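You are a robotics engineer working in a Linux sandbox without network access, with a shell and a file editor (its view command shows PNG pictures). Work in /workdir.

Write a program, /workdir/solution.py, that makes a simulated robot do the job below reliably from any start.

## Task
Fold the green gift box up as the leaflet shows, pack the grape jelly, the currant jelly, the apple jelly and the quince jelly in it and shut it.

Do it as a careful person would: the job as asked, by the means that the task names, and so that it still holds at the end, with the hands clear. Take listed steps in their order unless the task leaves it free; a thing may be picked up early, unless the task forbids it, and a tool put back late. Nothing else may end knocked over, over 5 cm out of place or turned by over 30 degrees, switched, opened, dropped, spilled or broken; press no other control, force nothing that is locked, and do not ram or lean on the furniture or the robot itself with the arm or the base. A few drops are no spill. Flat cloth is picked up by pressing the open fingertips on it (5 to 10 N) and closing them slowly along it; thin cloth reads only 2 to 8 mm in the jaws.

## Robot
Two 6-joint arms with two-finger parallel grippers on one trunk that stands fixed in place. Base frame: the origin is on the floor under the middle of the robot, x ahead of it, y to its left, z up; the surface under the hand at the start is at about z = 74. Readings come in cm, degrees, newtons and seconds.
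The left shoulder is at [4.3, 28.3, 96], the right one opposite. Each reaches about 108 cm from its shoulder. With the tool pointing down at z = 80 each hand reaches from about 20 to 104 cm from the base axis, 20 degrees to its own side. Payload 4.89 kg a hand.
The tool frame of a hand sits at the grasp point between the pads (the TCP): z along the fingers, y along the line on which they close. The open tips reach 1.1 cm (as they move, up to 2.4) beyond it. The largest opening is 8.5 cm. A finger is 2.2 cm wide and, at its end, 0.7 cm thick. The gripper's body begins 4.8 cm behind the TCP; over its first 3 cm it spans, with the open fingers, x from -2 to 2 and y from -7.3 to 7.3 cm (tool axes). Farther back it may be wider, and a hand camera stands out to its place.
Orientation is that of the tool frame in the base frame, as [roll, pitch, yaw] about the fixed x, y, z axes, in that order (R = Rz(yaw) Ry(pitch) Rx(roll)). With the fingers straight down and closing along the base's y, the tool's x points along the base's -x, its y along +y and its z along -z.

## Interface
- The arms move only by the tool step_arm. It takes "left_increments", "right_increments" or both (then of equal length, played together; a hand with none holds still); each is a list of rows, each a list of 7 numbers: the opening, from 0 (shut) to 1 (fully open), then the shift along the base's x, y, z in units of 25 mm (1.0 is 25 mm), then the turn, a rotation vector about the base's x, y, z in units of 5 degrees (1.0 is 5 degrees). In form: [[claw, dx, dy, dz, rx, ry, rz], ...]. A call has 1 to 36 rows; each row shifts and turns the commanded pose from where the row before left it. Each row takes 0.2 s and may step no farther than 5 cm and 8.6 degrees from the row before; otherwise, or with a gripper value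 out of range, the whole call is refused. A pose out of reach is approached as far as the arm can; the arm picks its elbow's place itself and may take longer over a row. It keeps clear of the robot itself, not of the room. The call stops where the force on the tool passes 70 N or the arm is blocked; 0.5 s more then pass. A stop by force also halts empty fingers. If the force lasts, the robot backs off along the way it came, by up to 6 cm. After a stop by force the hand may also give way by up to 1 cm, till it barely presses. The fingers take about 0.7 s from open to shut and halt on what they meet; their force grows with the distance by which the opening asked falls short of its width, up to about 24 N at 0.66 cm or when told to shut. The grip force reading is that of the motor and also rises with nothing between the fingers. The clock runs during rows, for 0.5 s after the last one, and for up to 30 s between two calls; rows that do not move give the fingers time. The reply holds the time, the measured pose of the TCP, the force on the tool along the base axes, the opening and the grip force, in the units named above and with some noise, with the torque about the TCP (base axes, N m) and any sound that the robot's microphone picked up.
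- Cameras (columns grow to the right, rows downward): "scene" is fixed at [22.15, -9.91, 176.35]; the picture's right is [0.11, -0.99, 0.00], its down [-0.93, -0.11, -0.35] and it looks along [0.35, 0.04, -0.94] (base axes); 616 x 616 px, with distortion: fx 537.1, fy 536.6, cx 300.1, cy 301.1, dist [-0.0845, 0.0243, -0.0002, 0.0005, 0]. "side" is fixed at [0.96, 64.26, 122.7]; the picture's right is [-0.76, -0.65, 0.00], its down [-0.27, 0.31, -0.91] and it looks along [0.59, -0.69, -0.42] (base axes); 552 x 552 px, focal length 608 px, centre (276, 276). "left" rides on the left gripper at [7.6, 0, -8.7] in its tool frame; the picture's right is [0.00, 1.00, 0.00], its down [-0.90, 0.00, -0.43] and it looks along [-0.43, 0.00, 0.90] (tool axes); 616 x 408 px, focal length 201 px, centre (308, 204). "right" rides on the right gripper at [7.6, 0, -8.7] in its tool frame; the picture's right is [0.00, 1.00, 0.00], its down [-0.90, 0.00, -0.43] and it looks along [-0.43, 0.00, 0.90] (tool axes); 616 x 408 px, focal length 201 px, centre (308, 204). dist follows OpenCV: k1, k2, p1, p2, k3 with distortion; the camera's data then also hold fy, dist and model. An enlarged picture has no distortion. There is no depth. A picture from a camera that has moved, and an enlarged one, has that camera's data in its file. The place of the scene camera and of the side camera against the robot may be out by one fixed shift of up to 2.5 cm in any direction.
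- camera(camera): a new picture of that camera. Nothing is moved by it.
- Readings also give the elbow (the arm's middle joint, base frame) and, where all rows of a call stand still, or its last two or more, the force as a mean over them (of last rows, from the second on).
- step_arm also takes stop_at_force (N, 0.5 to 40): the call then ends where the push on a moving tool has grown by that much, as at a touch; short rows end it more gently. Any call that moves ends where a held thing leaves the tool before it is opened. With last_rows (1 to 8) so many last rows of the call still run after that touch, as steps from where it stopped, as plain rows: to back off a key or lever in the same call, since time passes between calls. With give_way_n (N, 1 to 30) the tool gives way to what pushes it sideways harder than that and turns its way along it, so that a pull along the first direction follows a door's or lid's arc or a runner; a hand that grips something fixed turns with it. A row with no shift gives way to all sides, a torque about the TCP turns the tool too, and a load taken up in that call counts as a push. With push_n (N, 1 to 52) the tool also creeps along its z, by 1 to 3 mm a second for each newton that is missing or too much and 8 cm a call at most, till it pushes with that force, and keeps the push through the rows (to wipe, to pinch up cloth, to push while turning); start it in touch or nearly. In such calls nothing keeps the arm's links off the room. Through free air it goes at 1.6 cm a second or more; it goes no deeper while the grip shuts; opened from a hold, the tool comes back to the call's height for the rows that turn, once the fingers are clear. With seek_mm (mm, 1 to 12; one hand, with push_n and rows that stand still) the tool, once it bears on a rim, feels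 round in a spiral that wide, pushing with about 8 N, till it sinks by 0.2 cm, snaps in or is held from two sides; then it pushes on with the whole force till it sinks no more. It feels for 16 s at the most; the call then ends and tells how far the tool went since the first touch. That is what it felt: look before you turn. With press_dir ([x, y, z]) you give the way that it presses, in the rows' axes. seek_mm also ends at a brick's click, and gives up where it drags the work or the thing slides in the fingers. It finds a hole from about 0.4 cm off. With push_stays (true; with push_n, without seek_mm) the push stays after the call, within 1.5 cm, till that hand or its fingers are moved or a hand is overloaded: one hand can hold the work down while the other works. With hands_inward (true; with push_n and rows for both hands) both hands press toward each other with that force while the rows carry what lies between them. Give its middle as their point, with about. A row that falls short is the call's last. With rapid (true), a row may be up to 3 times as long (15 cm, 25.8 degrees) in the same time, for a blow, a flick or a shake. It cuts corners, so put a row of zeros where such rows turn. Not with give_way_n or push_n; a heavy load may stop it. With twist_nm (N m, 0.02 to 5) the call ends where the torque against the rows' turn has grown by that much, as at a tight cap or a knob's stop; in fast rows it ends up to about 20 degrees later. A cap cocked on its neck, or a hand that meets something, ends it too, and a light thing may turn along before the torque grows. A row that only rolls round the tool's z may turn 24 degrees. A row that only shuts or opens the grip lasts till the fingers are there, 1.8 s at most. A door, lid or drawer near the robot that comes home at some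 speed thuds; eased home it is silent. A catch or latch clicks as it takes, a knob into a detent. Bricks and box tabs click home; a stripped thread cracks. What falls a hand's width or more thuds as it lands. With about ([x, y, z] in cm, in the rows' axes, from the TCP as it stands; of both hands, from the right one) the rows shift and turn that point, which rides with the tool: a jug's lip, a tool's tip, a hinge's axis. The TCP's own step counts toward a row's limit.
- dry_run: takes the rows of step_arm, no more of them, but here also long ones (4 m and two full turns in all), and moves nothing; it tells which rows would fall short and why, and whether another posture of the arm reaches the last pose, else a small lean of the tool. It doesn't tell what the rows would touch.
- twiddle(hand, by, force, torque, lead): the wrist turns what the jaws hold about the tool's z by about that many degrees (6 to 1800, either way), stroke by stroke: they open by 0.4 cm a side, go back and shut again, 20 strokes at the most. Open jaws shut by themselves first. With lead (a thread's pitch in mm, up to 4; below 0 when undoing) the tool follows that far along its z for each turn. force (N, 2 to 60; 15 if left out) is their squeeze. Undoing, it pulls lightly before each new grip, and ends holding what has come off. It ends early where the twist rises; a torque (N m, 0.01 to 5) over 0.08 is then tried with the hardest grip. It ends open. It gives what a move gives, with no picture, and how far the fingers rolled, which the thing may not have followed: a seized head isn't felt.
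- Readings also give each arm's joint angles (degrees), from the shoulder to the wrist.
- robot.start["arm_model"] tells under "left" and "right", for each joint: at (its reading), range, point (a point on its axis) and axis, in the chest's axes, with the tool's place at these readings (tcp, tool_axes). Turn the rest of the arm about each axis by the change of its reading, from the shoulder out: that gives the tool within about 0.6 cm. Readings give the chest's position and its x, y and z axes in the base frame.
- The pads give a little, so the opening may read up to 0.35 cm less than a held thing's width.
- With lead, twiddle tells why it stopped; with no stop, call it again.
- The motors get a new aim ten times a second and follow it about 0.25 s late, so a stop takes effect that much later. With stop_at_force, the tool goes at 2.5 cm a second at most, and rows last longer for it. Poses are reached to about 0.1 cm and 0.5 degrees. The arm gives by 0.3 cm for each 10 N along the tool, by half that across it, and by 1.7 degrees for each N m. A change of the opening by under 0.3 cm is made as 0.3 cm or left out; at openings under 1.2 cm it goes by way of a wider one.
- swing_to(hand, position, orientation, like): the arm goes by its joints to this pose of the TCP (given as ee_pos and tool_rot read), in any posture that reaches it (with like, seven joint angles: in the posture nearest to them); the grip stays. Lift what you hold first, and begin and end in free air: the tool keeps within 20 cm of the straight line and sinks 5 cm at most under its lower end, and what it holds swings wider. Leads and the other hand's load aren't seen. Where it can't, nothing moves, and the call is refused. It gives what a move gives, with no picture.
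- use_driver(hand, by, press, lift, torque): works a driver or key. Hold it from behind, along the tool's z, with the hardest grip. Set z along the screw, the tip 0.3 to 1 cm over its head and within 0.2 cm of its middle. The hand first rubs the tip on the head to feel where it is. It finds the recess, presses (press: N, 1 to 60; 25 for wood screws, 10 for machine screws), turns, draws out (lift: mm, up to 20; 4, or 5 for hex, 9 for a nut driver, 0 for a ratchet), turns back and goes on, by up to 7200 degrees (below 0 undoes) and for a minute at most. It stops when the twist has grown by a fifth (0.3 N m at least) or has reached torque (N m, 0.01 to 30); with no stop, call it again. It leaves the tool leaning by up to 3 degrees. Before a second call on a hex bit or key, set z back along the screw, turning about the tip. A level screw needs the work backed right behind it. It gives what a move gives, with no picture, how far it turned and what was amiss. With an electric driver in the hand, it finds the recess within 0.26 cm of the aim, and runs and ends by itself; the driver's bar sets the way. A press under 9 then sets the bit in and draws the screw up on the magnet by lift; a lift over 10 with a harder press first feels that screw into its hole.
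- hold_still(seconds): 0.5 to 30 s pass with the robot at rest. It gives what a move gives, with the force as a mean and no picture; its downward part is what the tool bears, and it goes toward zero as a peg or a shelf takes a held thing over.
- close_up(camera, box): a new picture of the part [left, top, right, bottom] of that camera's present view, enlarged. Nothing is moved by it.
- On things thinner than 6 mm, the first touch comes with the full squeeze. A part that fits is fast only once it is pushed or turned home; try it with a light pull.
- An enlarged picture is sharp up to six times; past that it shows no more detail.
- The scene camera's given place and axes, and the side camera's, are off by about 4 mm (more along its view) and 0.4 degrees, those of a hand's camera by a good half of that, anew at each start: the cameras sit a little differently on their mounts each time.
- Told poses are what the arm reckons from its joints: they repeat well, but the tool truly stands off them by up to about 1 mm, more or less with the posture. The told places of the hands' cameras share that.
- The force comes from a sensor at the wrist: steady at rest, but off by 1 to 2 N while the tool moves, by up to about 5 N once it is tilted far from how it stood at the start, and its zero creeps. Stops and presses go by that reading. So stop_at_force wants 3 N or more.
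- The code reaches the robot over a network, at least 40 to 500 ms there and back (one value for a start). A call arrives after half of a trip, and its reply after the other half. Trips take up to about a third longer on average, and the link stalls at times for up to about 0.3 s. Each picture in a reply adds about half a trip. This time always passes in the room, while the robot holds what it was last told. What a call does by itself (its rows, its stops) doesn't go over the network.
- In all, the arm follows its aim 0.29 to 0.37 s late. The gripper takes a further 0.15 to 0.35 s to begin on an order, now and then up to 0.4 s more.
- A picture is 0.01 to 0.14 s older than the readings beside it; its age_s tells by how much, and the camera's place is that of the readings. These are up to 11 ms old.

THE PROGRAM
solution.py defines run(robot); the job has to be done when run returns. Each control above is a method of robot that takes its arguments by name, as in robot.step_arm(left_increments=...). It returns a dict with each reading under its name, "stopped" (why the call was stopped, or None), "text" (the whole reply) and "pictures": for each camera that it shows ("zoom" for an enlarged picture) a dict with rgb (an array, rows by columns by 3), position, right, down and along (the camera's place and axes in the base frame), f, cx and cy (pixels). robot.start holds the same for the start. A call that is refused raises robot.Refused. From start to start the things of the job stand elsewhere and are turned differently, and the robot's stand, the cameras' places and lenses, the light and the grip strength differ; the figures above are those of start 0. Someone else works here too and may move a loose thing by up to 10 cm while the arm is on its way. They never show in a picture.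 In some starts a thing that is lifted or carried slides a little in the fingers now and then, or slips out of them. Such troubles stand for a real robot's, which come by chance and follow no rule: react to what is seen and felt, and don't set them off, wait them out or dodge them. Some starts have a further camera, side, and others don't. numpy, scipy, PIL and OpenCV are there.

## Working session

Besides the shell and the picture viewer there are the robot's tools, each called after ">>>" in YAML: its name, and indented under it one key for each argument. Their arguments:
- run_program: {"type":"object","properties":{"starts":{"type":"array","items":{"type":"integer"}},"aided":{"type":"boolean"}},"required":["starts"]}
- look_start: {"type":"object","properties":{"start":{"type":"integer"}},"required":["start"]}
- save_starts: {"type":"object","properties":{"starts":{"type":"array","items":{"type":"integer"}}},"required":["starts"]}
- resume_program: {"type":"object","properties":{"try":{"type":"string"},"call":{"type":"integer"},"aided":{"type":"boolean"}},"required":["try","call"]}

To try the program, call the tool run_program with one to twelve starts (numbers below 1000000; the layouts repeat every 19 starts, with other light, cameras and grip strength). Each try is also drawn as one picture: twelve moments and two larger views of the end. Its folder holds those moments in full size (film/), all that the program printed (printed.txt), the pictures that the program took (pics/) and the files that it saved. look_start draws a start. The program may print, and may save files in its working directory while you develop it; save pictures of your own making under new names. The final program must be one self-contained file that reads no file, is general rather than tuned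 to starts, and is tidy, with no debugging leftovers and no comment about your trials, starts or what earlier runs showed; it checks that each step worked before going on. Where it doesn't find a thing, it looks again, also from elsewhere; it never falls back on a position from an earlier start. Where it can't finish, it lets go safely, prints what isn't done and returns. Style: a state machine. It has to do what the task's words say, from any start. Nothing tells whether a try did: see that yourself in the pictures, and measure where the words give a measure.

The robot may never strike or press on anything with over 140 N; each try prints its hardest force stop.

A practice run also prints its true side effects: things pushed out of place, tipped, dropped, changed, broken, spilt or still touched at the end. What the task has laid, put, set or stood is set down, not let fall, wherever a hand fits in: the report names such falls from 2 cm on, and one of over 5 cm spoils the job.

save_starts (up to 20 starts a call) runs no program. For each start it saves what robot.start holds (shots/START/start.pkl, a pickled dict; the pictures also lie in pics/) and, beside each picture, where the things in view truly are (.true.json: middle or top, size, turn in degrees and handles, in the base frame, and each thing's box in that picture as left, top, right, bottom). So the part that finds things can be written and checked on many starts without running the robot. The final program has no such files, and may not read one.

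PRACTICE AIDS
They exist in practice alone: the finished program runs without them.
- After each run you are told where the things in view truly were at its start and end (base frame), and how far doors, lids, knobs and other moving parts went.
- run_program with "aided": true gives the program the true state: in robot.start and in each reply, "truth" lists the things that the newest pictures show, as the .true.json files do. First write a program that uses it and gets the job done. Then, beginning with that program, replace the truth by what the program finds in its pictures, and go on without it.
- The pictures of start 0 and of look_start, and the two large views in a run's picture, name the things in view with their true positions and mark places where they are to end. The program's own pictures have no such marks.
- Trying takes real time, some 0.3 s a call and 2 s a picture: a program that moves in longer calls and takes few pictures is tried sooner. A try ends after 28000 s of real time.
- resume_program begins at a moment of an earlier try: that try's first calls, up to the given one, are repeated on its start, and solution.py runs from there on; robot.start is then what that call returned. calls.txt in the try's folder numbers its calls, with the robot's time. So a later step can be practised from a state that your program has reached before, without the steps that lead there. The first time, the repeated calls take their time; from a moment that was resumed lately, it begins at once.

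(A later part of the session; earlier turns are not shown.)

```bash
cd /workdir && wc -l dev/src/*.py && cat dev/src/45_jars.py && cat dev/src/80_pack.py
```

```text
   45 dev/src/10_head.py
  133 dev/src/20_arms.py
  118 dev/src/30_box.py
  210 dev/src/40_vision.py
   67 dev/src/45_jars.py
   87 dev/src/50_table.py
   60 dev/src/55_plan.py
  206 dev/src/60_bench.py
  303 dev/src/70_folds.py
  204 dev/src/80_pack.py
  202 dev/src/90_job.py
 1635 total
JAR_RADIUS, JAR_HEIGHT = 2.05, 4.0
LID_HUES = {"grape": -68.0, "currant": -3.0, "apple": 41.0, "quince": 19.0}
TABLE_TINT = vec(1.0, 0.96, 0.84)
Jar = namedtuple("Jar", "name place score")


def balanced(view, centre):
    """The view's colours, scaled so that the table round this point has its usual tint and a red of 1."""
    pixels, _ = view.project(table_grid(centre, 16.0, 1.0))
    plain = view.sample(view.bright, pixels) > 0.9
    if plain.sum() < 30:
        return None
    return view.rgb * (TABLE_TINT / np.median(view.sample(view.rgb, pixels)[plain], 0)).astype(np.float32)


def find_jars(views, centre, half_size, cell):
    """Finds jar lids within a square round a point of the table.  The best come first.

    A lid is a colourful disc of the right size with a plain ring round it, except toward the camera,
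    where the jar's own side shows.  The hue of the disc tells the jelly.
    """
    grid = table_grid(centre + JAR_HEIGHT * UP, half_size, cell)
    offset = table_grid(vec(0, 0, 0), cell * np.ceil(3.0 / cell), cell)[..., :2]
    radius, bearing = np.linalg.norm(offset, axis=-1), np.arctan2(offset[..., 1], offset[..., 0])
    disc = np.clip((JAR_RADIUS - radius) / cell + 0.5, 0, 1)
    ring = (1 - disc) * (radius < 2.9)
    rim = disc * (radius > 1.55)

    def mean(layer, kernel, total=None):
        return cv2.filter2D(layer, -1, (kernel / (total or kernel.sum())).astype(np.float32))

    score = weight = colour = 0
    for view in views:
        rgb = balanced(view, centre)
        if rgb is None:
            continue
        pixels, depth = view.project(grid)
        rgb = view.sample(rgb, pixels)
        neutral = rgb / TABLE_TINT.astype(np.float32)
        high, low = neutral.max(-1), neutral.min(-1)
        vivid = np.clip(((high - low) / (high + 0.1) - 0.14) / 0.2, 0, 1) * (rgb[..., 0] > 1.02 * rgb[..., 1])
        glare = np.clip((high - 1.1) / 0.15, 0, 1)
        yellowness = (rgb[..., 1] - rgb[..., 2]) / (np.abs(rgb[..., 0] - rgb[..., 2]) + 0.05)
        gold = np.maximum(vivid * np.clip((yellowness - 0.1) / 0.25, 0, 1), glare)
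        seen = (((high > 0.38) | (vivid > 0.5) | (view.sample(view.green, pixels) > 0.5)) & (depth > 3))
        away = (grid - view.place)[..., :2] / (view.place[2] - grid[..., 2:])
        slant = np.linalg.norm(away, axis=-1)
        around = mean(vivid, ring) + sum(
            away[..., k] / np.maximum(slant, 0.2) * mean(vivid, ring * wave(bearing), ring.sum())
            for k, wave in enumerate((np.cos, np.sin)))
        trust = np.clip(mean(seen.astype(np.float32), disc + ring) * 8 - 7, 0, 1) / (1 + slant ** 2) ** 2
        uneven = np.hypot(*[mean(gold, rim * wave(2 * bearing), rim.sum()) for wave in (np.cos, np.sin)])
        lid = mean(vivid, disc - rim) * (mean(gold, rim) - 2 * uneven)
        score = score + trust * (np.sqrt(np.maximum(lid, 0)) - around)
        colour = colour + trust[..., None] * mean(rgb * vivid[..., None], radius < 1.2)
        weight = weight + trust
    if np.isscalar(weight):
        return []
    score = score / (weight + 0.02)
    peaks = np.argwhere((score == ndimage.maximum_filter(score, int(3 / cell))) & (score > 0.3))
    jars = []
    for i, j in peaks:
        hue = wrap(cv2.cvtColor(colour[i, j].astype(np.float32)[None, None], cv2.COLOR_RGB2HSV)[0, 0, 0])
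        name = min(LID_HUES, key=lambda kind: abs(LID_HUES[kind] - hue))
        if abs(LID_HUES[name] - hue) < 30:
            jars.append(Jar(name, grid[i, j] - JAR_HEIGHT * UP, float(score[i, j])))
    return sorted(jars, key=lambda jar: -jar.score)
# -------------------------------------------------------------------------------------- packing

SLOTS = [(x, y) for y in (-1.9, 3.5) for x in (-3.4, 3.4)]  # clear of the flap and the wings
GRASP_HEIGHT, CARRY_HEIGHT = 3.2, 10.0  # of the TCP above the table
OPEN, CLOSED, RELEASED = 0.85, 0.3, 0.6

# Balls (place in the tool frame, radius) that cover the open fingers, the knuckles, the wrist and the camera.
HAND_PARTS = [(vec(0, -4.2, 1.5), 1.5), (vec(0, 4.2, 1.5), 1.5), (vec(0, -5.6, -6), 2.3), (vec(0, 5.6, -6), 2.3),
              (vec(0, 0, -11), 3.8), (vec(0, 0, -20), 4.5), (vec(7.8, 0, -9.3), 2.6)]
Load = namedtuple("Load", "name hand trail")  # the trail of poses begins where the jar was taken


class Packer(Folder):
    """Finds the jars and carries them into the box."""

    def __init__(self, robot):
        super().__init__(robot)
        self.mistaken = []  # sightings that a closer look did not bear out
        self.load = None
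        self.packed = {}  # name: place in the box frame

    def note_jars(self, sightings):
        """Keeps the best sighting of each jar."""
        for jar in reversed(sightings):
            if not any(jar.name == name and np.linalg.norm(jar.place - place) < 2 for name, place in self.mistaken):
                self.jars[jar.name] = jar.place

    def search_jar(self, name):
        """Looks over the whole table again, from further stations if need be."""
        views = []
        for station in (*SURVEY_STATIONS, *FURTHER_STATIONS):
            views += self.overlook([station])[0]
            if len(views) > 2:
                self.note_jars([jar for jar in find_jars(views, vec(68, -5, self.box["z"]), 55.0, 0.25) if jar.name == name])
            if name in self.jars:
                return
        self.mistaken = []
        raise Setback(f"the {name} jelly is not to be seen")

    def other_jars(self, name):
        places = {**self.jars, **{other: self.box.to_base(spot) for other, spot in self.packed.items()}}
        return [place for other, place in places.items() if other != name]

    def in_box(self, place):
        x, y, _ = self.box.from_base(place)
        return abs(x) < 7.5 and abs(y) < 6.5

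    def in_slot(self, place):
        """Whether a jar at this place is in the box and clear of where the flap and the wings will go."""
        x, y, _ = self.box.from_base(place)
        return abs(x) < 5.2 and -3.2 < y < 4.9

    def crowding(self, pose, name, rims):
        """By how much the hand in this pose lacks room beside the box's rims, the other jars and other things."""
        lack = 0.0
        for offset, radius in HAND_PARTS:
            part = pose.place + pose.axes @ offset
            low = part[2] - radius - self.box["z"]
            room = self.table.room(part, self.other_jars(name) if low < JAR_HEIGHT else []) + max(0.0, 0.25 * low)
            taller = rims[rims[:, 2] - self.box["z"] > max(low - 0.5, 1.0)]
            room = min([float(room), *np.linalg.norm((taller - part)[:, :2], axis=1)])
            lack += max(0.0, radius + 1.5 - room) ** 2
        return lack

    @staticmethod
    def overreach(hand, *poses):
        return 10 * max(0.0, 1.5 - min(spare_reach(hand, wrist_of(pose)) for pose in poses))

    def choose_grasp(self, name):
        """The hand and the pose that take this jar with most room and can bring it to its slot."""
        place, rims = self.jars[name], self.box.to_base(self.box.rims())
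        options = []
        for hand in HANDS:
            for lean in (0, 10, 20, 30):
                grasps = [Pose(place + GRASP_HEIGHT * UP, pointing_down(heading) @ turn((0, 1, 0), -lean), OPEN)
                          for heading in range(90, 271, 15)]
                common = self.choose_way(name, hand, grasps[0])[0] + 0.03 * lean + (hand != self.nearer_hand(place))
                options += [(common + self.overreach(hand, self.raised(grasp, 10.0)) + self.crowding(grasp, name, rims)
                             + 0.002 * abs(camera_turn(grasp.axes)), hand, grasp) for grasp in grasps]
        return min(options, key=lambda option: option[0])[1:]

    def choose_way(self, name, hand, grasp):
        """The cost and the poses of the best way that carries a jar low, round the standing lid, to its slot."""
        lean = turn((0, 1, 0), -np.degrees(np.arcsin(np.hypot(*grasp.axes[:2, 2]))))
        x, y, _ = self.box.from_base(grasp.place)
        slot, rims = self.free_slot(name), self.box.to_base(self.box.rims())

        def over(x, y, camera=0.0):
            return Pose(self.box.to_base((x, y, CARRY_HEIGHT)), self.tool(camera) @ lean, CLOSED)

        def cost(way):
            beside_edge = self.table.from_edge(np.array([pose.place for pose in way])).min()
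            length = np.linalg.norm(np.diff([pose.place for pose in (grasp, *way)], axis=0), axis=1).sum()
            return (self.overreach(hand, *way) + max(0.0, 6 - beside_edge) + 0.03 * length
                    + sum(self.crowding(pose, name, rims[:0]) for pose in way[:-1])
                    + 0.3 * self.crowding(self.over_floor(way[-1]), name, rims))

        lanes = [[over(slot[0], y)] if y < -10 else []]
        if y > 7:
            lanes = [[over(side, y), over(side, 7)] if x * side > 0 or y > 29 else
                     [over(x, 29), over(side, 29), over(side, 7)] for side in (-12.5, 12.5)]
        ways = [[*lane, over(*slot, camera)] for lane in lanes for camera in (-90, 90)]
        return min(((cost(way), way) for way in ways), key=lambda option: option[0])

    def over_floor(self, pose):
        """This pose at the height at which the held jar stands on the box's floor."""
        return pose._replace(place=vec(*pose.place[:2], self.box["z"] + CARD + GRASP_HEIGHT))

    def sight_jar(self, hand, name, place):
        """Looks for the jar round this place through the camera of the hand above it."""
        for jar in find_jars(self.shoot([hand]), place, 13.0, 0.1):
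            if jar.name == name and jar.score > (0.35 if self.in_box(jar.place) else 0.52):
                return jar.place
        return None

    def approach_jar(self, name):
        """Brings an open hand above the jar, following it if it has been moved.  Returns the hand and its grasp."""
        for _ in range(5):
            if name not in self.jars:
                self.search_jar(name)
            place = self.jars[name]
            hand, grasp = self.choose_grasp(name)
            above, other = self.raised(grasp, 8.0), other_hand(hand)
            via = above._replace(place=vec(min(place[0], self.box["x"] + 6), *above.place[1:]))
            self.arms.travel({hand: self.route(hand, above, via._replace(axes=pointing_down(180))),
                              other: self.route(other, self.stand_aside(other, place, self.box.origin))})
            seen = self.sight_jar(hand, name, place)
            if seen is None:
                self.mistaken.append((name, self.jars.pop(name)))
                continue
            self.jars[name] = seen
            if np.linalg.norm(seen - place) < 1.2:
                return hand, grasp._replace(place=seen + GRASP_HEIGHT * UP)
        raise Setback(f"the {name} jelly could not be found again")

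    def free_slot(self, name):
        start = self.box.from_base(self.jars[name])

        def merit(slot):
            room = [np.linalg.norm(place - self.box.to_base((*slot, 0))) for place in self.other_jars(name)]
            return 100 * min([5.0, *room]) - abs(slot[1] - start[1]) - 0.01 * slot[0]

        return max(SLOTS, key=merit)

    def holds_jar(self, hand):
        return abs(self.arms.width(hand) - 2 * JAR_RADIUS) < 0.6

    def set_down(self, hand, pose):
        """Lowers the held jar till it stands, at about this pose, and lets go of it."""
        pose = pose._replace(grip=CLOSED)
        self.arms.move(hand, self.shifted(pose, 0.8 * UP), touch=4.0) or self.arms.move(
            hand, self.shifted(pose, -1.2 * UP), touch=4.0, shift=0.4)
        require(self.arms.pose(hand).place[2] < pose.place[2] + 2.2, "the jar came down on something")
        self.load, self.arms.loaded = None, False
        self.arms.stay(hand, 1.2, RELEASED)
        self.shift(hand, 7.0 * UP, shift=1.5)

    def pack_jar(self, name):
        hand, grasp = self.approach_jar(name)
        if not self.in_slot(self.jars[name]):
            self.carry_jar(name, hand, grasp)
            seen = self.sight_jar(hand, name, self.jars[name])
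            require(seen is not None and self.in_slot(seen), f"the {name} jelly is not in its place")
            self.jars[name] = seen
        self.packed[name] = self.box.from_base(self.jars[name])

    def carry_jar(self, name, hand, grasp):
        self.ease(hand, grasp)
        self.arms.stay(hand, 1.4, CLOSED)
        require(self.holds_jar(hand), f"the fingers missed the {name} jelly")
        self.load, self.arms.loaded = Load(name, hand, [grasp]), True
        lifted = self.shifted(grasp._replace(grip=CLOSED), (CARRY_HEIGHT - GRASP_HEIGHT) * UP)
        try:
            for pose in (lifted, *self.choose_way(name, hand, grasp)[1]):
                self.arms.move(hand, pose, shift=2.5)
                self.load.trail.append(pose)
                require(self.holds_jar(hand), f"the {name} jelly slipped out of the fingers")
            self.observe()
            goal = pose._replace(place=self.box.to_base((*self.free_slot(name), CARRY_HEIGHT)))
            require(np.linalg.norm(goal.place - pose.place) < 4.0, "the box has been moved")
            self.arms.move(hand, goal, shift=2.5)
            self.set_down(hand, self.over_floor(goal))
        finally:
            self.jars[name] = vec(*self.arms.pose(hand).place[:2], self.box["z"])
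        self.arms.stay(hand, 1.0, OPEN)

    def put_back(self):
        """Carries the held jar back along its trail and stands it where it was."""
        name, hand, (grasp, *trail) = self.load
        here = self.arms.pose(hand)
        above = here._replace(place=vec(*here.place[:2], self.box["z"] + CARRY_HEIGHT))
        self.arms.move(hand, within_reach(hand, above), *reversed(trail), shift=2.5)
        self.set_down(hand, grasp)
        self.jars[name] = vec(*grasp.place[:2], self.box["z"])

    def count_jars(self):
        """Looks into the box from above and notes which jars stand in it properly."""
        front, lid = self.hands
        self.go({front: within_reach(front, self.at((0, 3, 12.0), self.tool(-90), 1.0)),
                 lid: self.stand_aside(lid, self.box.origin)})
        self.observe()
        sightings = find_jars([view for view in self.views if view.hand == front], self.box.origin + CARD * UP, 13.0, 0.1)
        self.note_jars([jar for jar in sightings if self.in_box(jar.place)])
        self.packed = {jar.name: self.box.from_base(jar.place) for jar in reversed(sightings) if self.in_slot(jar.place)}
```

```bash
cd /workdir && cat dev/src/10_head.py dev/src/20_arms.py dev/src/30_box.py
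```

```text
"""Fold the green gift box as its leaflet shows, pack four jellies in it and shut it.

Lengths are in cm, angles in degrees, forces in N.  Points of the box are given in the box frame:
its origin is on the table under the middle of the box's floor, y runs toward the lid, x toward
the robot (mirrored where need be, the blank being symmetric) and z up.
"""
from collections import Counter, namedtuple

import cv2
import numpy as np
from scipy import ndimage
from scipy.spatial.transform import Rotation

HANDS = ("left", "right")
UP = np.array([0.0, 0.0, 1.0])
Pose = namedtuple("Pose", "place axes grip")


class Setback(Exception):
    """A step did not work out; the job looks again and goes on from what it sees."""


def other_hand(hand):
    return HANDS[1 - HANDS.index(hand)]


def vec(*values):
    return np.array(values, float)


def cos_sin(angle):
    return np.cos(np.radians(angle)), np.sin(np.radians(angle))


def turn(axis, angle):
    axis = np.asarray(axis, float)
    return Rotation.from_rotvec(axis / np.linalg.norm(axis) * np.radians(angle)).as_matrix()


def turn_between(start, end):
    return Rotation.from_matrix(end @ start.T).as_rotvec(degrees=True)


def wrap(angle):
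    return (angle + 180.0) % 360.0 - 180.0
# ---------------------------------------------------------------------------------------- arms

FULL_OPENING = 8.53
SHOULDERS = {"left": vec(6, 42, 96), "right": vec(6, -42, 96)}  # the centres of the wrists' reach
ROW_SHIFT, ROW_TURN, ROWS_PER_CALL, ROW_TIME = 4.9, 8.5, 36, 0.2


def finger_reach(grip):
    """How far the fingertips stand out beyond the TCP at this opening."""
    shut = 1.0 - grip
    return np.sqrt(5.715 ** 2 - (3.76 - 4.25 * shut) ** 2) - 3.2 - 0.09 * shut


def pointing_down(camera_side):
    """Tool axes with the fingers down and the camera toward this heading."""
    return turn(UP, camera_side) @ np.diag([1.0, -1.0, -1.0])


def spare_reach(hand, wrist):
    """How much farther from its shoulder this hand's wrist could go."""
    return 92.0 - np.linalg.norm(wrist - SHOULDERS[hand], axis=-1)


def wrist_of(pose):
    return pose.place - 24.2 * pose.axes[:, 2]


def within_reach(hand, pose):
    """The pose, drawn in toward the shoulder if it lies beyond the arm's reach."""
    inward = (SHOULDERS[hand] - pose.place) * (1, 1, 0)
    for _ in range(40):
        if spare_reach(hand, wrist_of(pose)) < 0.5:
            pose = pose._replace(place=pose.place + 0.5 * inward / np.linalg.norm(inward))
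    return pose


def between(start, end, part):
    swing = Rotation.from_rotvec(turn_between(start.axes, end.axes) * part, degrees=True)
    return Pose(start.place + (end.place - start.place) * part, swing.as_matrix() @ start.axes, end.grip)


def rows_needed(start, end, shift, swing):
    return max(1, int(np.ceil(np.linalg.norm(end.place - start.place) / shift - 1e-6)),
               int(np.ceil(np.linalg.norm(turn_between(start.axes, end.axes)) / swing - 1e-6)))


class Arms:
    """Plays paths of tool poses and keeps the readings."""

    def __init__(self, robot):
        self.robot = robot
        self.reading = dict(robot.start)
        self.aim = {hand: self.pose(hand, min(1.0, self.width(hand) / FULL_OPENING)) for hand in HANDS}
        self.holding = set()  # hands that keep pressing while the other one moves
        self.loaded = False  # whether a hand carries something that it must not lose
        self.heard = ""

    def pose(self, hand, grip=None):
        axes = Rotation.from_euler("xyz", self.reading[hand + "_tool_rot"], degrees=True).as_matrix()
        return Pose(vec(*self.reading[hand + "_ee_pos"]), axes, self.aim[hand].grip if grip is None else grip)

    def width(self, hand):
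        return float(self.reading[hand + "_width"])

    def force(self, hand):
        return vec(*self.reading[hand + "_ft_force"])

    def tip(self, hand):
        pose = self.pose(hand)
        return pose.place + pose.axes[:, 2] * finger_reach(np.clip(self.width(hand) / FULL_OPENING, 0, 1))

    def play(self, paths, shift=3.0, swing=7.0, touch=None):
        """Moves the hands through their poses together.  Tells whether the touch (N) ended the move."""
        count = len(next(iter(paths.values())))
        resting = {hand: [self.aim[hand]] * count for hand in self.holding if hand not in paths}
        way = self._subdivide({**paths, **resting}, shift, swing)
        options = {"stop_at_force": touch} if touch else {}
        while way:
            rows, done = self._rows(way)
            reply = self.robot.step_arm(**{hand + "_increments": rows[hand] for hand in rows}, **options)
            self.reading.update(reply)
            self.heard += str(reply.get("heard") or "")
            stop = reply["stopped"] or ("out of reach" if "out of reach" in reply["text"] else None)
            for hand in HANDS:
                if stop or hand not in rows:
                    self.aim[hand] = self.pose(hand)
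            if stop and "left the tool" in stop and not self.loaded:
                done = max(0, int(stop.split()[3]) - 1)
            elif stop and "as was asked" in stop:
                return True
            elif stop:
                raise Setback("the move was stopped: " + stop)
            way = way[done:]
        return False

    def _subdivide(self, paths, shift, swing):
        way, last = [], {hand: self.aim[hand] for hand in paths}
        for poses in zip(*paths.values()):
            goal = dict(zip(paths, poses))
            count = max(rows_needed(last[hand], goal[hand], shift, swing) for hand in paths)
            way += [{hand: between(last[hand], goal[hand], (k + 1) / count) for hand in paths} for k in range(count)]
            last = goal
        return way

    def _rows(self, way):
        rows, done = {hand: [] for hand in way[0]}, 0
        for goal in way:
            count = max(rows_needed(self.aim[hand], goal[hand], ROW_SHIFT + 0.05, ROW_TURN + 0.05) for hand in goal)
            if max(map(len, rows.values())) + count > ROWS_PER_CALL:
                break
            for hand, pose in goal.items():
                shift = (pose.place - self.aim[hand].place) / 2.5
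                swing = turn_between(self.aim[hand].axes, pose.axes) / 5.0
                rows[hand] += [[float(pose.grip), *(shift / count).tolist(), *(swing / count).tolist()]] * count
                self.aim[hand] = pose
            done += 1
        return rows, done

    def move(self, hand, *poses, **options):
        return self.play({hand: poses}, **options)

    def travel(self, paths):
        """A quick move through free air; shorter paths wait at their ends."""
        self.holding -= set(paths)
        count = max(map(len, paths.values())) + 2
        self.play({hand: [*path, *[path[-1]] * (count - len(path))] for hand, path in paths.items()},
                  ROW_SHIFT, ROW_TURN)
        for hand in paths:
            self.aim[hand] = self.pose(hand)

    def stay(self, hand, seconds, grip=None):
        pose = self.aim[hand] if grip is None else self.aim[hand]._replace(grip=grip)
        self.move(hand, *[pose] * int(round(seconds / ROW_TIME)))
# ----------------------------------------------------------------------------------- box model

CARD = 0.27
NEAR, FAR = 1, -1
SIDE_NAME = {NEAR: "near", FAR: "far"}

# A panel is hinged to its parent along the line that lies `hinge` cm from the middle of the flat
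# blank in the direction `out`; it reaches `length` cm beyond that line.
Panel = namedtuple("Panel", "parent out hinge length outline")


def blank_panels():
    def both_halves(*half):
        return [*half, *[(-x, y) for x, y in reversed(half)]]

    front, back = (0, -1), (0, 1)
    panels = {
        "floor": Panel(None, back, 0, 0, both_halves((8.65, -7.41), (8.65, 7.4))),
        "front wall": Panel("floor", front, 7.41, 5.09, both_halves((8.85, -12.5), (8.85, -7.41))),
        "wall top": Panel("front wall", front, 12.5, 0.69, both_halves((8.35, -13.19), (8.35, -12.5))),
        "inner wall": Panel("wall top", front, 13.19, 5.0, both_halves((8.15, -18.12), (8.35, -13.19))),
        "back wall": Panel("floor", back, 7.4, 5.13, both_halves((8.65, 7.4), (8.65, 12.53))),
        "lid": Panel("back wall", back, 12.53, 13.79, both_halves((8.3, 12.53), (8.3, 26.32))),
        "flap": Panel("lid", back, 26.32, 4.38, both_halves((7.65, 26.32), (6.6, 30.72))),
    }
    ear = [(9.0, 7.06), (13.6, 7.06), (13.6, 11.0), (12.6, 13.0), (9.0, 13.0)]
    wing = [(8.22, 13.05), (9.7, 13.7), (11.1, 15.35), (12.55, 17.9), (12.55, 24.15), (8.22, 25.75)]
    tab = [(3.1, -18.1), (6.4, -18.1), (6.4, -18.42), (3.1, -18.42)]
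    for sign, name in SIDE_NAME.items():
        side = [(sign * x, y) for x, y in ((8.65, -7.2), (13.78, -7.2), (13.78, 7.2), (8.65, 7.2))]
        panels[name + " side"] = Panel("floor", (sign, 0), 8.65, 5.13, side)
        panels[name + " wing"] = Panel("lid", (sign, 0), 8.22, 4.33, [(sign * x, y) for x, y in wing])
        panels[name + " tab"] = Panel("inner wall", front, 18.1, 0.3, [(sign * x, y) for x, y in tab])
        for end, out in (("front", front), ("back", back)):
            outline = [(sign * x, out[1] * y) for x, y in ear]
            panels[f"{name} {end} ear"] = Panel(name + " side", out, 7.06, 5.94, outline)
    return panels


PANELS = blank_panels()
SLABS = {name: np.array([(x, y, z) for z in (0, CARD) for x, y in panel.outline]) for name, panel in PANELS.items()}
SLAB_ENDS = np.cumsum([len(slab) for slab in SLABS.values()])


def folding(panel, angle):
    """The 4 x 4 transform that folds a panel up about its crease."""
    (x, y), (c, s) = panel.out, cos_sin(angle)
    rotation = np.array([[y * y + c * x * x, (c - 1) * x * y, -s * x],
                         [(c - 1) * x * y, x * x + c * y * y, -s * y],
                         [s * x, s * y, c]])
    pivot = vec(x * panel.hinge, y * panel.hinge, CARD / 2)
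    transform = np.eye(4)
    transform[:3, :3], transform[:3, 3] = rotation, pivot - rotation @ pivot
    return transform


class Box:
    """Where the box lies ("x", "y", "z", "heading" of its y axis) and how far each panel is folded."""

    def __init__(self, state, resting_on="floor"):
        self.state = {**dict.fromkeys(PANELS, 0.0), **state}
        self.resting_on = resting_on

    def __getitem__(self, name):
        return self.state[name]

    def changed(self, changes):
        return Box({**self.state, **changes}, self.resting_on)

    @property
    def origin(self):
        return vec(self["x"], self["y"], self["z"])

    @property
    def axes(self):
        c, s = cos_sin(self["heading"])
        mirror = -1.0 if s > 0 else 1.0
        return np.array([[mirror * s, c, 0], [-mirror * c, s, 0], [0, 0, 1]])

    @property
    def lid_lies_flat(self):
        """Whether the back wall is still uncreased, so that both the floor and the lid are on the table."""
        return self["back wall"] < 15

    def apart(self, other):
        """By how much the two places differ, a turn counting with its effect on the floor's corners."""
        return np.linalg.norm(self.origin - other.origin) + 0.2 * abs(wrap(self["heading"] - other["heading"]))

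    def to_base(self, points):
        return self.origin + np.asarray(points, float) @ self.axes.T

    def from_base(self, points):
        return (np.asarray(points, float) - self.origin) @ self.axes

    def transforms(self):
        chain = {None: np.eye(4)}
        for name, panel in PANELS.items():
            chain[name] = chain[panel.parent] @ folding(panel, self[name])
        level = np.linalg.inv(chain[self.resting_on])
        return {name: level @ chain[name] for name in PANELS}

    def point(self, name, x, y):
        """Where this point of the flat blank's underside is now, in the box frame."""
        return (self.transforms()[name] @ vec(x, y, 0, 1))[:3]

    def corners(self):
        """The corners of all panels in the base frame, one slab after the other."""
        moved = [SLABS[name] @ t[:3, :3].T + t[:3, 3] for name, t in self.transforms().items()]
        return self.to_base(np.vstack(moved))

    def rims(self):
        """Points along the edges of all panels, in the box frame."""
        points = []
        for name, panel in PANELS.items():
            corners = [self.point(name, *corner) for corner in panel.outline]
            for start, end in zip(corners, np.roll(corners, -1, 0)):
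                points += list(np.linspace(start, end, int(np.linalg.norm(end - start) / 2.5) + 1, endpoint=False))
        return np.array(points)
```

```bash
cd /workdir && cat dev/src/40_vision.py dev/src/50_table.py dev/src/55_plan.py
```

```text
# -------------------------------------------------------------------------------------- vision

MOUNT_SPREAD = vec(0.25, 0.25, 0.25, 0.3, 0.3, 0.3)  # how far a hand camera may sit off its told pose
EDGE_BLEED = 0.3  # pixels by which the brighter table spreads over the card's edge


class View:
    """One picture of a hand camera, with its green parts picked out."""

    def __init__(self, hand, picture):
        self.hand = hand
        self.told_place = vec(*picture["position"])
        self.told_axes = np.array([picture["right"], picture["down"], picture["along"]], float).T
        self.focal, self.middle = float(picture["f"]), vec(picture["cx"], picture["cy"]) - 0.5
        self.mount(np.zeros(6))
        self.rgb = np.asarray(picture["rgb"], np.float32)
        red, green, blue = cv2.split(cv2.GaussianBlur(self.rgb, (0, 0), 0.7))
        self.size = green.shape
        self.greenness = (green - red) / (green + red + 12)
        self.green = (self.greenness > 0.085) & (green > 1.06 * blue + 1)
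        self.bright = (self.greenness < 0.05) & (green > 0.42 * np.percentile(green, 85)) & (blue < 1.12 * green)
        self.evidence = self.green.astype(np.float32) - self.bright  # for the box +1, against it -1

    def mount(self, error):
        self.place = self.told_place + self.told_axes @ error[:3]
        self.axes = self.told_axes @ Rotation.from_rotvec(error[3:], degrees=True).as_matrix()

    def project(self, points):
        """Pixels of base-frame points, and their depths."""
        seen = (points - self.place) @ self.axes
        depth = seen[..., 2]
        return self.middle + self.focal * seen[..., :2] / np.maximum(depth, 0.5)[..., None], depth

    def on_plane(self, pixels, height):
        """Where the rays through these pixels meet the level plane at this height."""
        rays = np.concatenate([(pixels - self.middle) / self.focal, np.ones_like(pixels[..., :1])], -1) @ self.axes.T
        return self.place + rays * ((height - self.place[2]) / np.minimum(rays[..., 2], -1e-3))[..., None]

    def sample(self, layer, pixels, smooth=cv2.INTER_LINEAR):
        pixels = pixels.astype(np.float32)
        return cv2.remap(np.asarray(layer, np.float32), pixels[..., 0], pixels[..., 1], smooth)

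    def outlines(self, corners):
        """The pixels of the box's corners and, for each panel in front of the camera, its outline's indices."""
        pixels, depth = self.project(corners)
        loops = [index[cv2.convexHull(pixels[index].astype(np.float32), returnPoints=False).ravel()]
                 for index in np.split(np.arange(len(corners)), SLAB_ENDS[:-1]) if depth[index].min() > 1.5]
        return pixels, loops

    def silhouette(self, pixels, loops):
        mask = np.zeros(self.size, np.uint8)
        for loop in loops:
            cv2.fillConvexPoly(mask, np.round(pixels[loop] * 8).astype(np.int32), 1, shift=3)
        return mask

    def border(self, corners):
        """Points along the part of the box's silhouette that lies within the picture."""
        pixels, loops = self.outlines(corners)
        first, second, parts = [0], [1], [0.0]
        for loop in loops:
            for a, b in zip(loop, np.roll(loop, -1)):
                count = int(min(np.linalg.norm(pixels[b] - pixels[a]), 900) / 5)
                first += [a] * count
                second += [b] * count
                parts += [(k + 0.5) / count for k in range(count)]
        first, second, parts = np.array(first), np.array(second), np.array(parts)[:, None]
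        normals = (pixels[second] - pixels[first]) @ np.array([[0.0, -1.0], [1.0, 0.0]])
        normals /= np.linalg.norm(normals, axis=1, keepdims=True) + 1e-9
        edges = Edges(first, second, parts, normals, pixels[first] * (1 - parts) + pixels[second] * parts)
        outer = self.across(self.silhouette(pixels, loops), edges, (2, 4)).max(1) < 0.3
        inside = (np.abs(edges.places - self.middle) < self.middle - 3).all(1)
        return edges, outer & inside & (parts[:, 0] > 0)

    def across(self, layer, edges, offsets):
        """Samples of a layer at these distances outward of the edge points."""
        return self.sample(layer, edges.places[:, None] + edges.normals[:, None] * vec(*offsets)[:, None])

    def match_edges(self, corners, reach):
        """Pairs points of the silhouette with the green's edge within `reach` pixels of them."""
        edges, usable = self.border(corners)
        offsets = np.arange(-reach - 4, reach + 5)
        greenness, green, bright = (self.across(layer, edges, offsets)
                                    for layer in (self.greenness, self.green, self.bright))
        drop = greenness[:, 3:-5] - greenness[:, 5:-3]
        merit = drop * (green[:, 1:-7] > 0.5) * (bright[:, 7:-1] > 0.5) * np.exp(-0.5 * (offsets[4:-4] / reach) ** 2)
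        best = np.clip(merit.argmax(1), 1, drop.shape[1] - 2)
        before, peak, after = (drop[np.arange(len(best)), best + k] for k in (-1, 0, 1))
        fraction = np.clip(0.5 * (before - after) / np.minimum(before - 2 * peak + after, -1e-6), -1, 1)
        gap = offsets[4:-4][best] + fraction + EDGE_BLEED
        edges = edges._replace(places=edges.places + edges.normals * gap[:, None])
        return Edges(*(field[usable & (merit.max(1) > 0.035)] for field in edges))

    def verdicts(self, corners):
        """How many points of the silhouette the picture bears out, and how many it speaks against."""
        edges, usable = self.border(corners)
        inner, outer = (self.across(self.evidence, edges, offsets).mean(1) for offsets in ((-7, -5), (5, 7)))
        return vec((usable & (inner > 0.5) & (outer < -0.5)).sum(), (usable & ((inner < -0.5) | (outer > 0.5))).sum())


class Edges(namedtuple("Edges", "first second parts normals places")):
    """Points on the panels' edges, each between two corners, and their places in a picture."""

    def gaps(self, pixels):
        points = pixels[self.first] * (1 - self.parts) + pixels[self.second] * self.parts
        return ((points - self.places) * self.normals).sum(1)


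def fit_box(box, views, spread, mounts=None, reaches=(12, 8, 5, 3, 3)):
    """Fits the named parts of the box's state (name: expected error) to the green's edges in the views.

    With `mounts` (hand: six errors) the cameras' mounts are fitted too, in place.
    """
    names, hands = list(spread), list(mounts or ())
    sigma = np.concatenate([[spread[name] for name in names], *[MOUNT_SPREAD] * len(hands)])
    prior = np.concatenate([[box[name] for name in names], np.zeros(6 * len(hands))])
    values = np.concatenate([prior[:len(names)], *[mounts[hand] for hand in hands]])

    def apply(trial):
        for hand, error in zip(hands, trial[len(names):].reshape(-1, 6)):
            mounts[hand] = error
            for view in views:
                if view.hand == hand:
                    view.mount(error)
        return box.changed(dict(zip(names, trial)))

    def gaps(trial, matches):
        corners = apply(trial).corners()
        return np.concatenate([edges.gaps(view.project(corners)[0]) for view, edges in matches])

    for reach in reaches:
        corners = apply(values).corners()
        matches = [(view, view.match_edges(corners, reach)) for view in views]
        gap = gaps(values, matches)
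        slopes = np.stack([(gaps(values + 0.01 * unit, matches) - gap) / 0.01 for unit in np.eye(len(values))], 1)
        step = np.zeros(len(values))
        for tolerance in np.geomspace(reach, max(0.6, reach / 5), 4):
            weights = 0.25 / (1 + ((gap + slopes @ step) / tolerance) ** 2) ** 2
            information = slopes.T @ (slopes * weights[:, None]) + np.diag(sigma ** -2.0)
            step = -np.linalg.solve(information, slopes.T @ (weights * gap) + (values - prior) / sigma ** 2)
        values = values + step
    return apply(values)


def table_grid(centre, half_size, cell):
    """Base-frame points of a square patch at the centre's height; rows run along x, columns along y."""
    steps = np.arange(-half_size, half_size + cell / 2, cell)
    return centre + np.stack(np.meshgrid(steps, steps, [0.0], indexing="ij"), -1)[:, :, 0]


def search_box(box, views, distance, turns):
    """The shift (up to `distance`) and the turn that lay the box's silhouette best on the green."""
    cell, half = 0.5, 36.0
    wide = table_grid(box.origin, half + distance, cell)
    seen = []
    for view in views:
        pixels, depth = view.project(wide)
        seen.append(view.sample(view.evidence, pixels) * (depth > 1.5).astype(np.float32))
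    best = (-np.inf, {})
    for angle in turns:
        corners = box.changed({"heading": box["heading"] + angle}).corners()
        score = 0
        for view, evidence in zip(views, seen):
            shadow = view.place + (corners - view.place) * (
                (view.place[2] - box["z"]) / np.maximum(view.place[2] - corners[:, 2:], 2.0))
            cells = ((shadow - box.origin)[:, 1::-1] + half) / cell
            template = np.zeros((int(2 * half / cell) + 1,) * 2, np.float32)
            for slab in np.split(cells, SLAB_ENDS[:-1]):
                cv2.fillConvexPoly(template, cv2.convexHull(np.round(slab * 8).astype(np.int32)), 1.0, shift=3)
            score = score + cv2.matchTemplate(evidence, template, cv2.TM_CCORR)
        if score.max() > best[0]:
            dx, dy = np.array(np.unravel_index(score.argmax(), score.shape)) * cell - distance
            best = (score.max(), {"x": box["x"] + dx, "y": box["y"] + dy, "heading": wrap(box["heading"] + angle)})
    return box.changed(best[1])


def agreement(box, views):
    """The evidence summed over the box's silhouettes."""
    corners = box.corners()
    return sum(float(view.evidence[view.silhouette(*view.outlines(corners)) > 0].sum()) for view in views)


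def fit_quality(box, views):
    """The share of the box's silhouette that the views bear out; low, too, if they show little of it."""
    borne_out, against = sum(view.verdicts(box.corners()) for view in views)
    return borne_out / (borne_out + against + 5)


def locate_box(box, views, doubtful, distance=13.0):
    """The box as the views show it.  It may have been moved, and the doubtful panels may be at any angle."""
    place = {"x": 1.0, "y": 1.0, "heading": 3.0}

    def scan(guess, name):
        angles = np.arange(-60.0 if "ear" in name else 0.0, 103.0, 6.0)
        options = [guess.changed({name: angle}) for angle in (guess[name], *angles)]
        return max(options, key=lambda option: agreement(option, views) - 1.5 * abs(option[name] - box[name]))

    def refine(guess):
        guess = fit_box(guess, views, place, reaches=(14, 9, 6))
        for name in doubtful:
            guess = scan(guess, name)
        spread = {**place, **{name: 2.0 for name in PANELS if abs(box[name]) > 5}, **dict.fromkeys(doubtful, 6.0)}
        fitted = fit_box(guess, views, spread, reaches=(8, 5, 3, 3))
        return guess.changed({name: fitted[name] for name in (*place, *doubtful)})

    guesses = [box]
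    if not box.lid_lies_flat and box["lid"] < 15:  # the empty box rests as well on its open lid as on its floor
        guesses.append(Box(box.state, "lid" if box.resting_on == "floor" else "floor"))
    moved = [search_box(guess, views, distance, range(-30, 31, 5)) for guess in guesses]
    guesses += [guess for guess in moved if guess.apart(box) > 1.5]
    return max(map(refine, guesses), key=lambda guess: agreement(guess, views))
class Table:
    """A map of the table top: how far each point is from its edges and from other things on it.

    The top is plain, so whatever shows as an edge in most views, laid onto its plane, is either one
    of its own straight edges or a thing that stands on it.
    """

    CELL = 0.5

    def __init__(self, views, box, jars):
        self.centre = box.origin
        grid = table_grid(self.centre, 65.0, self.CELL)
        self.corner = grid[0, 0, :2]
        faint, sharp, weight = np.zeros((3, *grid.shape[:2]))
        for view in views:
            rgb = balanced(view, self.centre)
            if rgb is None:
                continue
            pixels, depth = view.project(grid)
            shade = np.log(view.sample(cv2.GaussianBlur(rgb, (0, 0), 0.7), pixels) + 0.1)
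            contrast = np.hypot(*np.gradient(shade, axis=(0, 1))).max(-1)
            slant = np.linalg.norm((grid - view.place)[..., :2], axis=-1) / (view.place[2] - box["z"])
            seen = (view.sample(self._open_part(view, rgb, box, jars), pixels) > 0.99) & (depth > 3)
            trust = ndimage.binary_erosion(seen, np.ones((3, 3))) / (1 + slant ** 2)
            faint += trust * np.minimum(contrast / 0.06, 1)
            sharp += trust * np.minimum(contrast / 0.15, 1)
            weight += trust
        weight[weight == 0] = np.nan
        self.edges, standing = [], np.array([self.centre, *jars])
        self._find_edge(faint / weight, 180, 45, standing)
        self.edges = self.edges or [(vec(-1, 0, 0), 12.0)]  # the blank's floor does lie on the table
        for heading in (90, -90):
            self._find_edge(faint / weight, heading, 30, standing)
        taken = (sharp / weight > 0.45) & (self.from_edge(grid) > 2.5)
        for place in jars:
            taken &= np.linalg.norm(grid - place, axis=-1) > JAR_RADIUS + 3.5
        taken = ndimage.binary_fill_holes(ndimage.binary_closing(taken, iterations=3))
        taken = ndimage.binary_opening(taken, np.ones((3, 3)))
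        self.distance = (ndimage.distance_transform_edt(~taken) - ndimage.distance_transform_edt(taken)) * self.CELL

    @staticmethod
    def _open_part(view, rgb, box, jars):
        """The part of a picture that is not hidden by the gripper, the box or a jar."""
        dark, _ = ndimage.label(rgb.max(-1) < 0.4)
        own = np.isin(dark, dark[-1][dark[-1] > 0])
        hidden = view.silhouette(*view.outlines(box.corners()))
        ring = [(*(JAR_RADIUS * vec(*cos_sin(angle))), z) for angle in range(0, 360, 30) for z in (0, JAR_HEIGHT)]
        for place in jars:
            pixels, depth = view.project(place + np.array(ring))
            if depth.min() > 3:
                cv2.fillConvexPoly(hidden, cv2.convexHull(pixels.astype(np.int32)), 1)
        return ~(ndimage.binary_dilation(own, iterations=8) | ndimage.binary_dilation(hidden, iterations=3))

    def _find_edge(self, edginess, heading, half_length, standing):
        """Adds the clearest line that lies about in this direction, beyond the standing things, if there is one."""
        best, distances = (0.3, None), np.arange(4.0, 62.0, self.CELL)
        for angle in np.arange(heading - 10, heading + 10.1, 0.5):
            c, s = cos_sin(angle)
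            along = np.arange(-half_length, half_length, 1.0)[:, None] * vec(-s, c, 0)
            points = self.centre + distances[:, None, None] * vec(c, s, 0) + along
            values = np.where(self.from_edge(points) > 0, self._look_up(edginess, points), np.nan)
            known = np.isfinite(values).sum(1)
            weakest = np.sort(values, 1)[np.arange(len(values)), known // 4]
            usual = np.nansum(values, 1) / np.maximum(known, 1)
            beyond = distances > ((standing - self.centre) @ vec(c, s, 0)).max()
            merit = np.where(beyond & (known > 20), (weakest + usual) / 2 - np.roll(usual, 6), 0)
            if merit.max() > best[0]:
                best = (merit.max(), (vec(c, s, 0), distances[merit.argmax()]))
        if best[1]:
            self.edges.append(best[1])

    def _look_up(self, layer, points):
        cells = np.clip(np.round((points[..., :2] - self.corner) / self.CELL).astype(int), 0, len(layer) - 1)
        return layer[cells[..., 0], cells[..., 1]]

    def from_edge(self, points):
        inside = np.full(points.shape[:-1], 99.0)
        for outward, distance in self.edges:
            inside = np.minimum(inside, distance - (points - self.centre) @ outward)
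        return inside

    def room(self, points, jars):
        """How far the points are from the nearest jar or other thing, the latter being known less well."""
        room = self._look_up(self.distance, points) - 1.0
        for place in jars:
            room = np.minimum(room, np.hypot(points[..., 0] - place[0], points[..., 1] - place[1]) - JAR_RADIUS)
        return room
# ------------------------------------------------------------------------------- where to work

# What a step needs, in the box frame: patches (x0, x1, y0, y1) free for the fingers, spots that have
# to be on the table, and where the wrists of the front hand and the lid hand have to get to.
Needs = namedtuple("Needs", "free on_table front_wrist lid_wrist")
NEAR_SIDE_NEEDS = Needs([(13, 17, -4.5, 0)], [(16.5, -1.5)], [(6, -2)], [(-2, 15)])
FAR_SIDE_NEEDS = Needs([(-18.5, -13, -4.5, 0)], [(-16.5, -1.5)], [(-15.6, -1.5)], [(2, 15)])
EAR_NEEDS = Needs([(-17, 15.5, -12, 12)], [], [(-14.5, -7.5)], [(-14.5, 7.5)])
FRONT_NEEDS = Needs([(1, 8.5, -26, -18)], [(4.7, -18)], [(0, 3)], [(8.6, 10.4)])
LID_NEEDS = Needs([(-3.5, 3.5, 30, 38), (-17.5, 16, 19, 25), (-16, 15, 0, 19), (-4, 4, -16, -8)],
                  [(0, 33.5), (15.3, 21.5), (-15.3, 21.5)], [(0, 4.6), (-3.4, 0)], [(-14.4, 21.5), (-3.4, 2)])
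PACK_NEEDS = Needs([(-12, 12, -11, 29), (-3.5, 3.5, 29, 33)], [(15.5, 7), (15.5, 25)], [(-3.4, 3.5)], [(-3.4, -1.9)])
FOOTPRINT = [(x, y) for x in (-9.5, 9.5) for y in (-7.4, 7.4)] + [(2, 24)]
GREATEST_SKEW = 20.0  # of the box's y axis against the line of the shoulders


def laid_out(places, points, height):
    """Box-frame points (x, y) for each place (x, y, heading) of the box, in the base frame."""
    (c, s), points = cos_sin(places[:, 2:]), np.array(points, float)
    x, y = points[:, 0] * np.where(s > 0, -1, 1), points[:, 1]
    return np.stack([places[:, :1] + x * s + y * c, places[:, 1:2] - x * c + y * s, 0 * (x * s) + height], -1)


def better_place(box, needs, table, jars):
    """The box at a place that suits the first of the needs better than its own does, or None."""
    crosswise = 90.0 * np.sign(box["heading"])
    here = vec(box["x"], box["y"], box["heading"])
    headings = crosswise + np.linspace(-GREATEST_SKEW, GREATEST_SKEW, 9) if box.lid_lies_flat else here[2:]
    grid = np.meshgrid(np.arange(50.0, 83.0), np.arange(-24.0, 24.5, 1.5), headings)
    places = np.vstack([here, np.stack(grid, -1).reshape(-1, 3)])
    rims = np.unique(np.round(box.rims()[:, :2]), axis=0)

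    def least_room(points, where=places):
        return table.room(laid_out(where, points, 0), jars).min(1)

    def slack(need):
        free = [(x, y) for x0, x1, y0, y1 in need.free
                for x in np.linspace(x0, x1, int((x1 - x0) / 3) + 2) for y in np.linspace(y0, y1, int((y1 - y0) / 3) + 2)]
        hands = HANDS if crosswise < 0 else HANDS[::-1]
        reach = [spare_reach(hand, laid_out(places, wrists, box["z"] + 35)).min(1) - 0.5
                 for hand, wrists in zip(hands, (need.front_wrist, need.lid_wrist))]
        on_table = table.from_edge(laid_out(places, [*need.on_table, *FOOTPRINT], 0)).min(1) - 0.5
        return np.array([least_room(free) - 0.5, least_room(rims) - 0.3, on_table, *reach])

    def shortfall(slacks, wanted=0.0):
        return np.maximum(wanted - slacks, 0).sum(0)

    now = slack(needs[0])
    skew = np.abs(places[:, 2] - crosswise)
    trouble = shortfall(now) + np.maximum(skew - GREATEST_SKEW - 3, 0)
    if trouble[0] == 0:
        return None
    swept = np.min([least_room(rims, here + part * (places - here)) for part in np.linspace(0.15, 0.9, 6)], 0)
    trouble += np.maximum(min(0.5, now[1, 0]) - swept, 0)
    cost = (20 * trouble + 3 * shortfall(now, 1.5) + 0.3 * shortfall(now, 4.0) + 0.3 * np.maximum(2 - swept, 0)
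            + sum(np.minimum(0.5 * shortfall(slack(need), 1.5), 1.0) for need in needs[1:])
            + 0.03 * skew + 0.02 * np.linalg.norm((places - here) * (1, 1, 0.3), axis=1))
    best = cost.argmin()
    return box.changed(dict(zip(("x", "y", "heading"), places[best]))) if trouble[best] < trouble[0] - 0.2 or (
        trouble[best] == 0) else None
```

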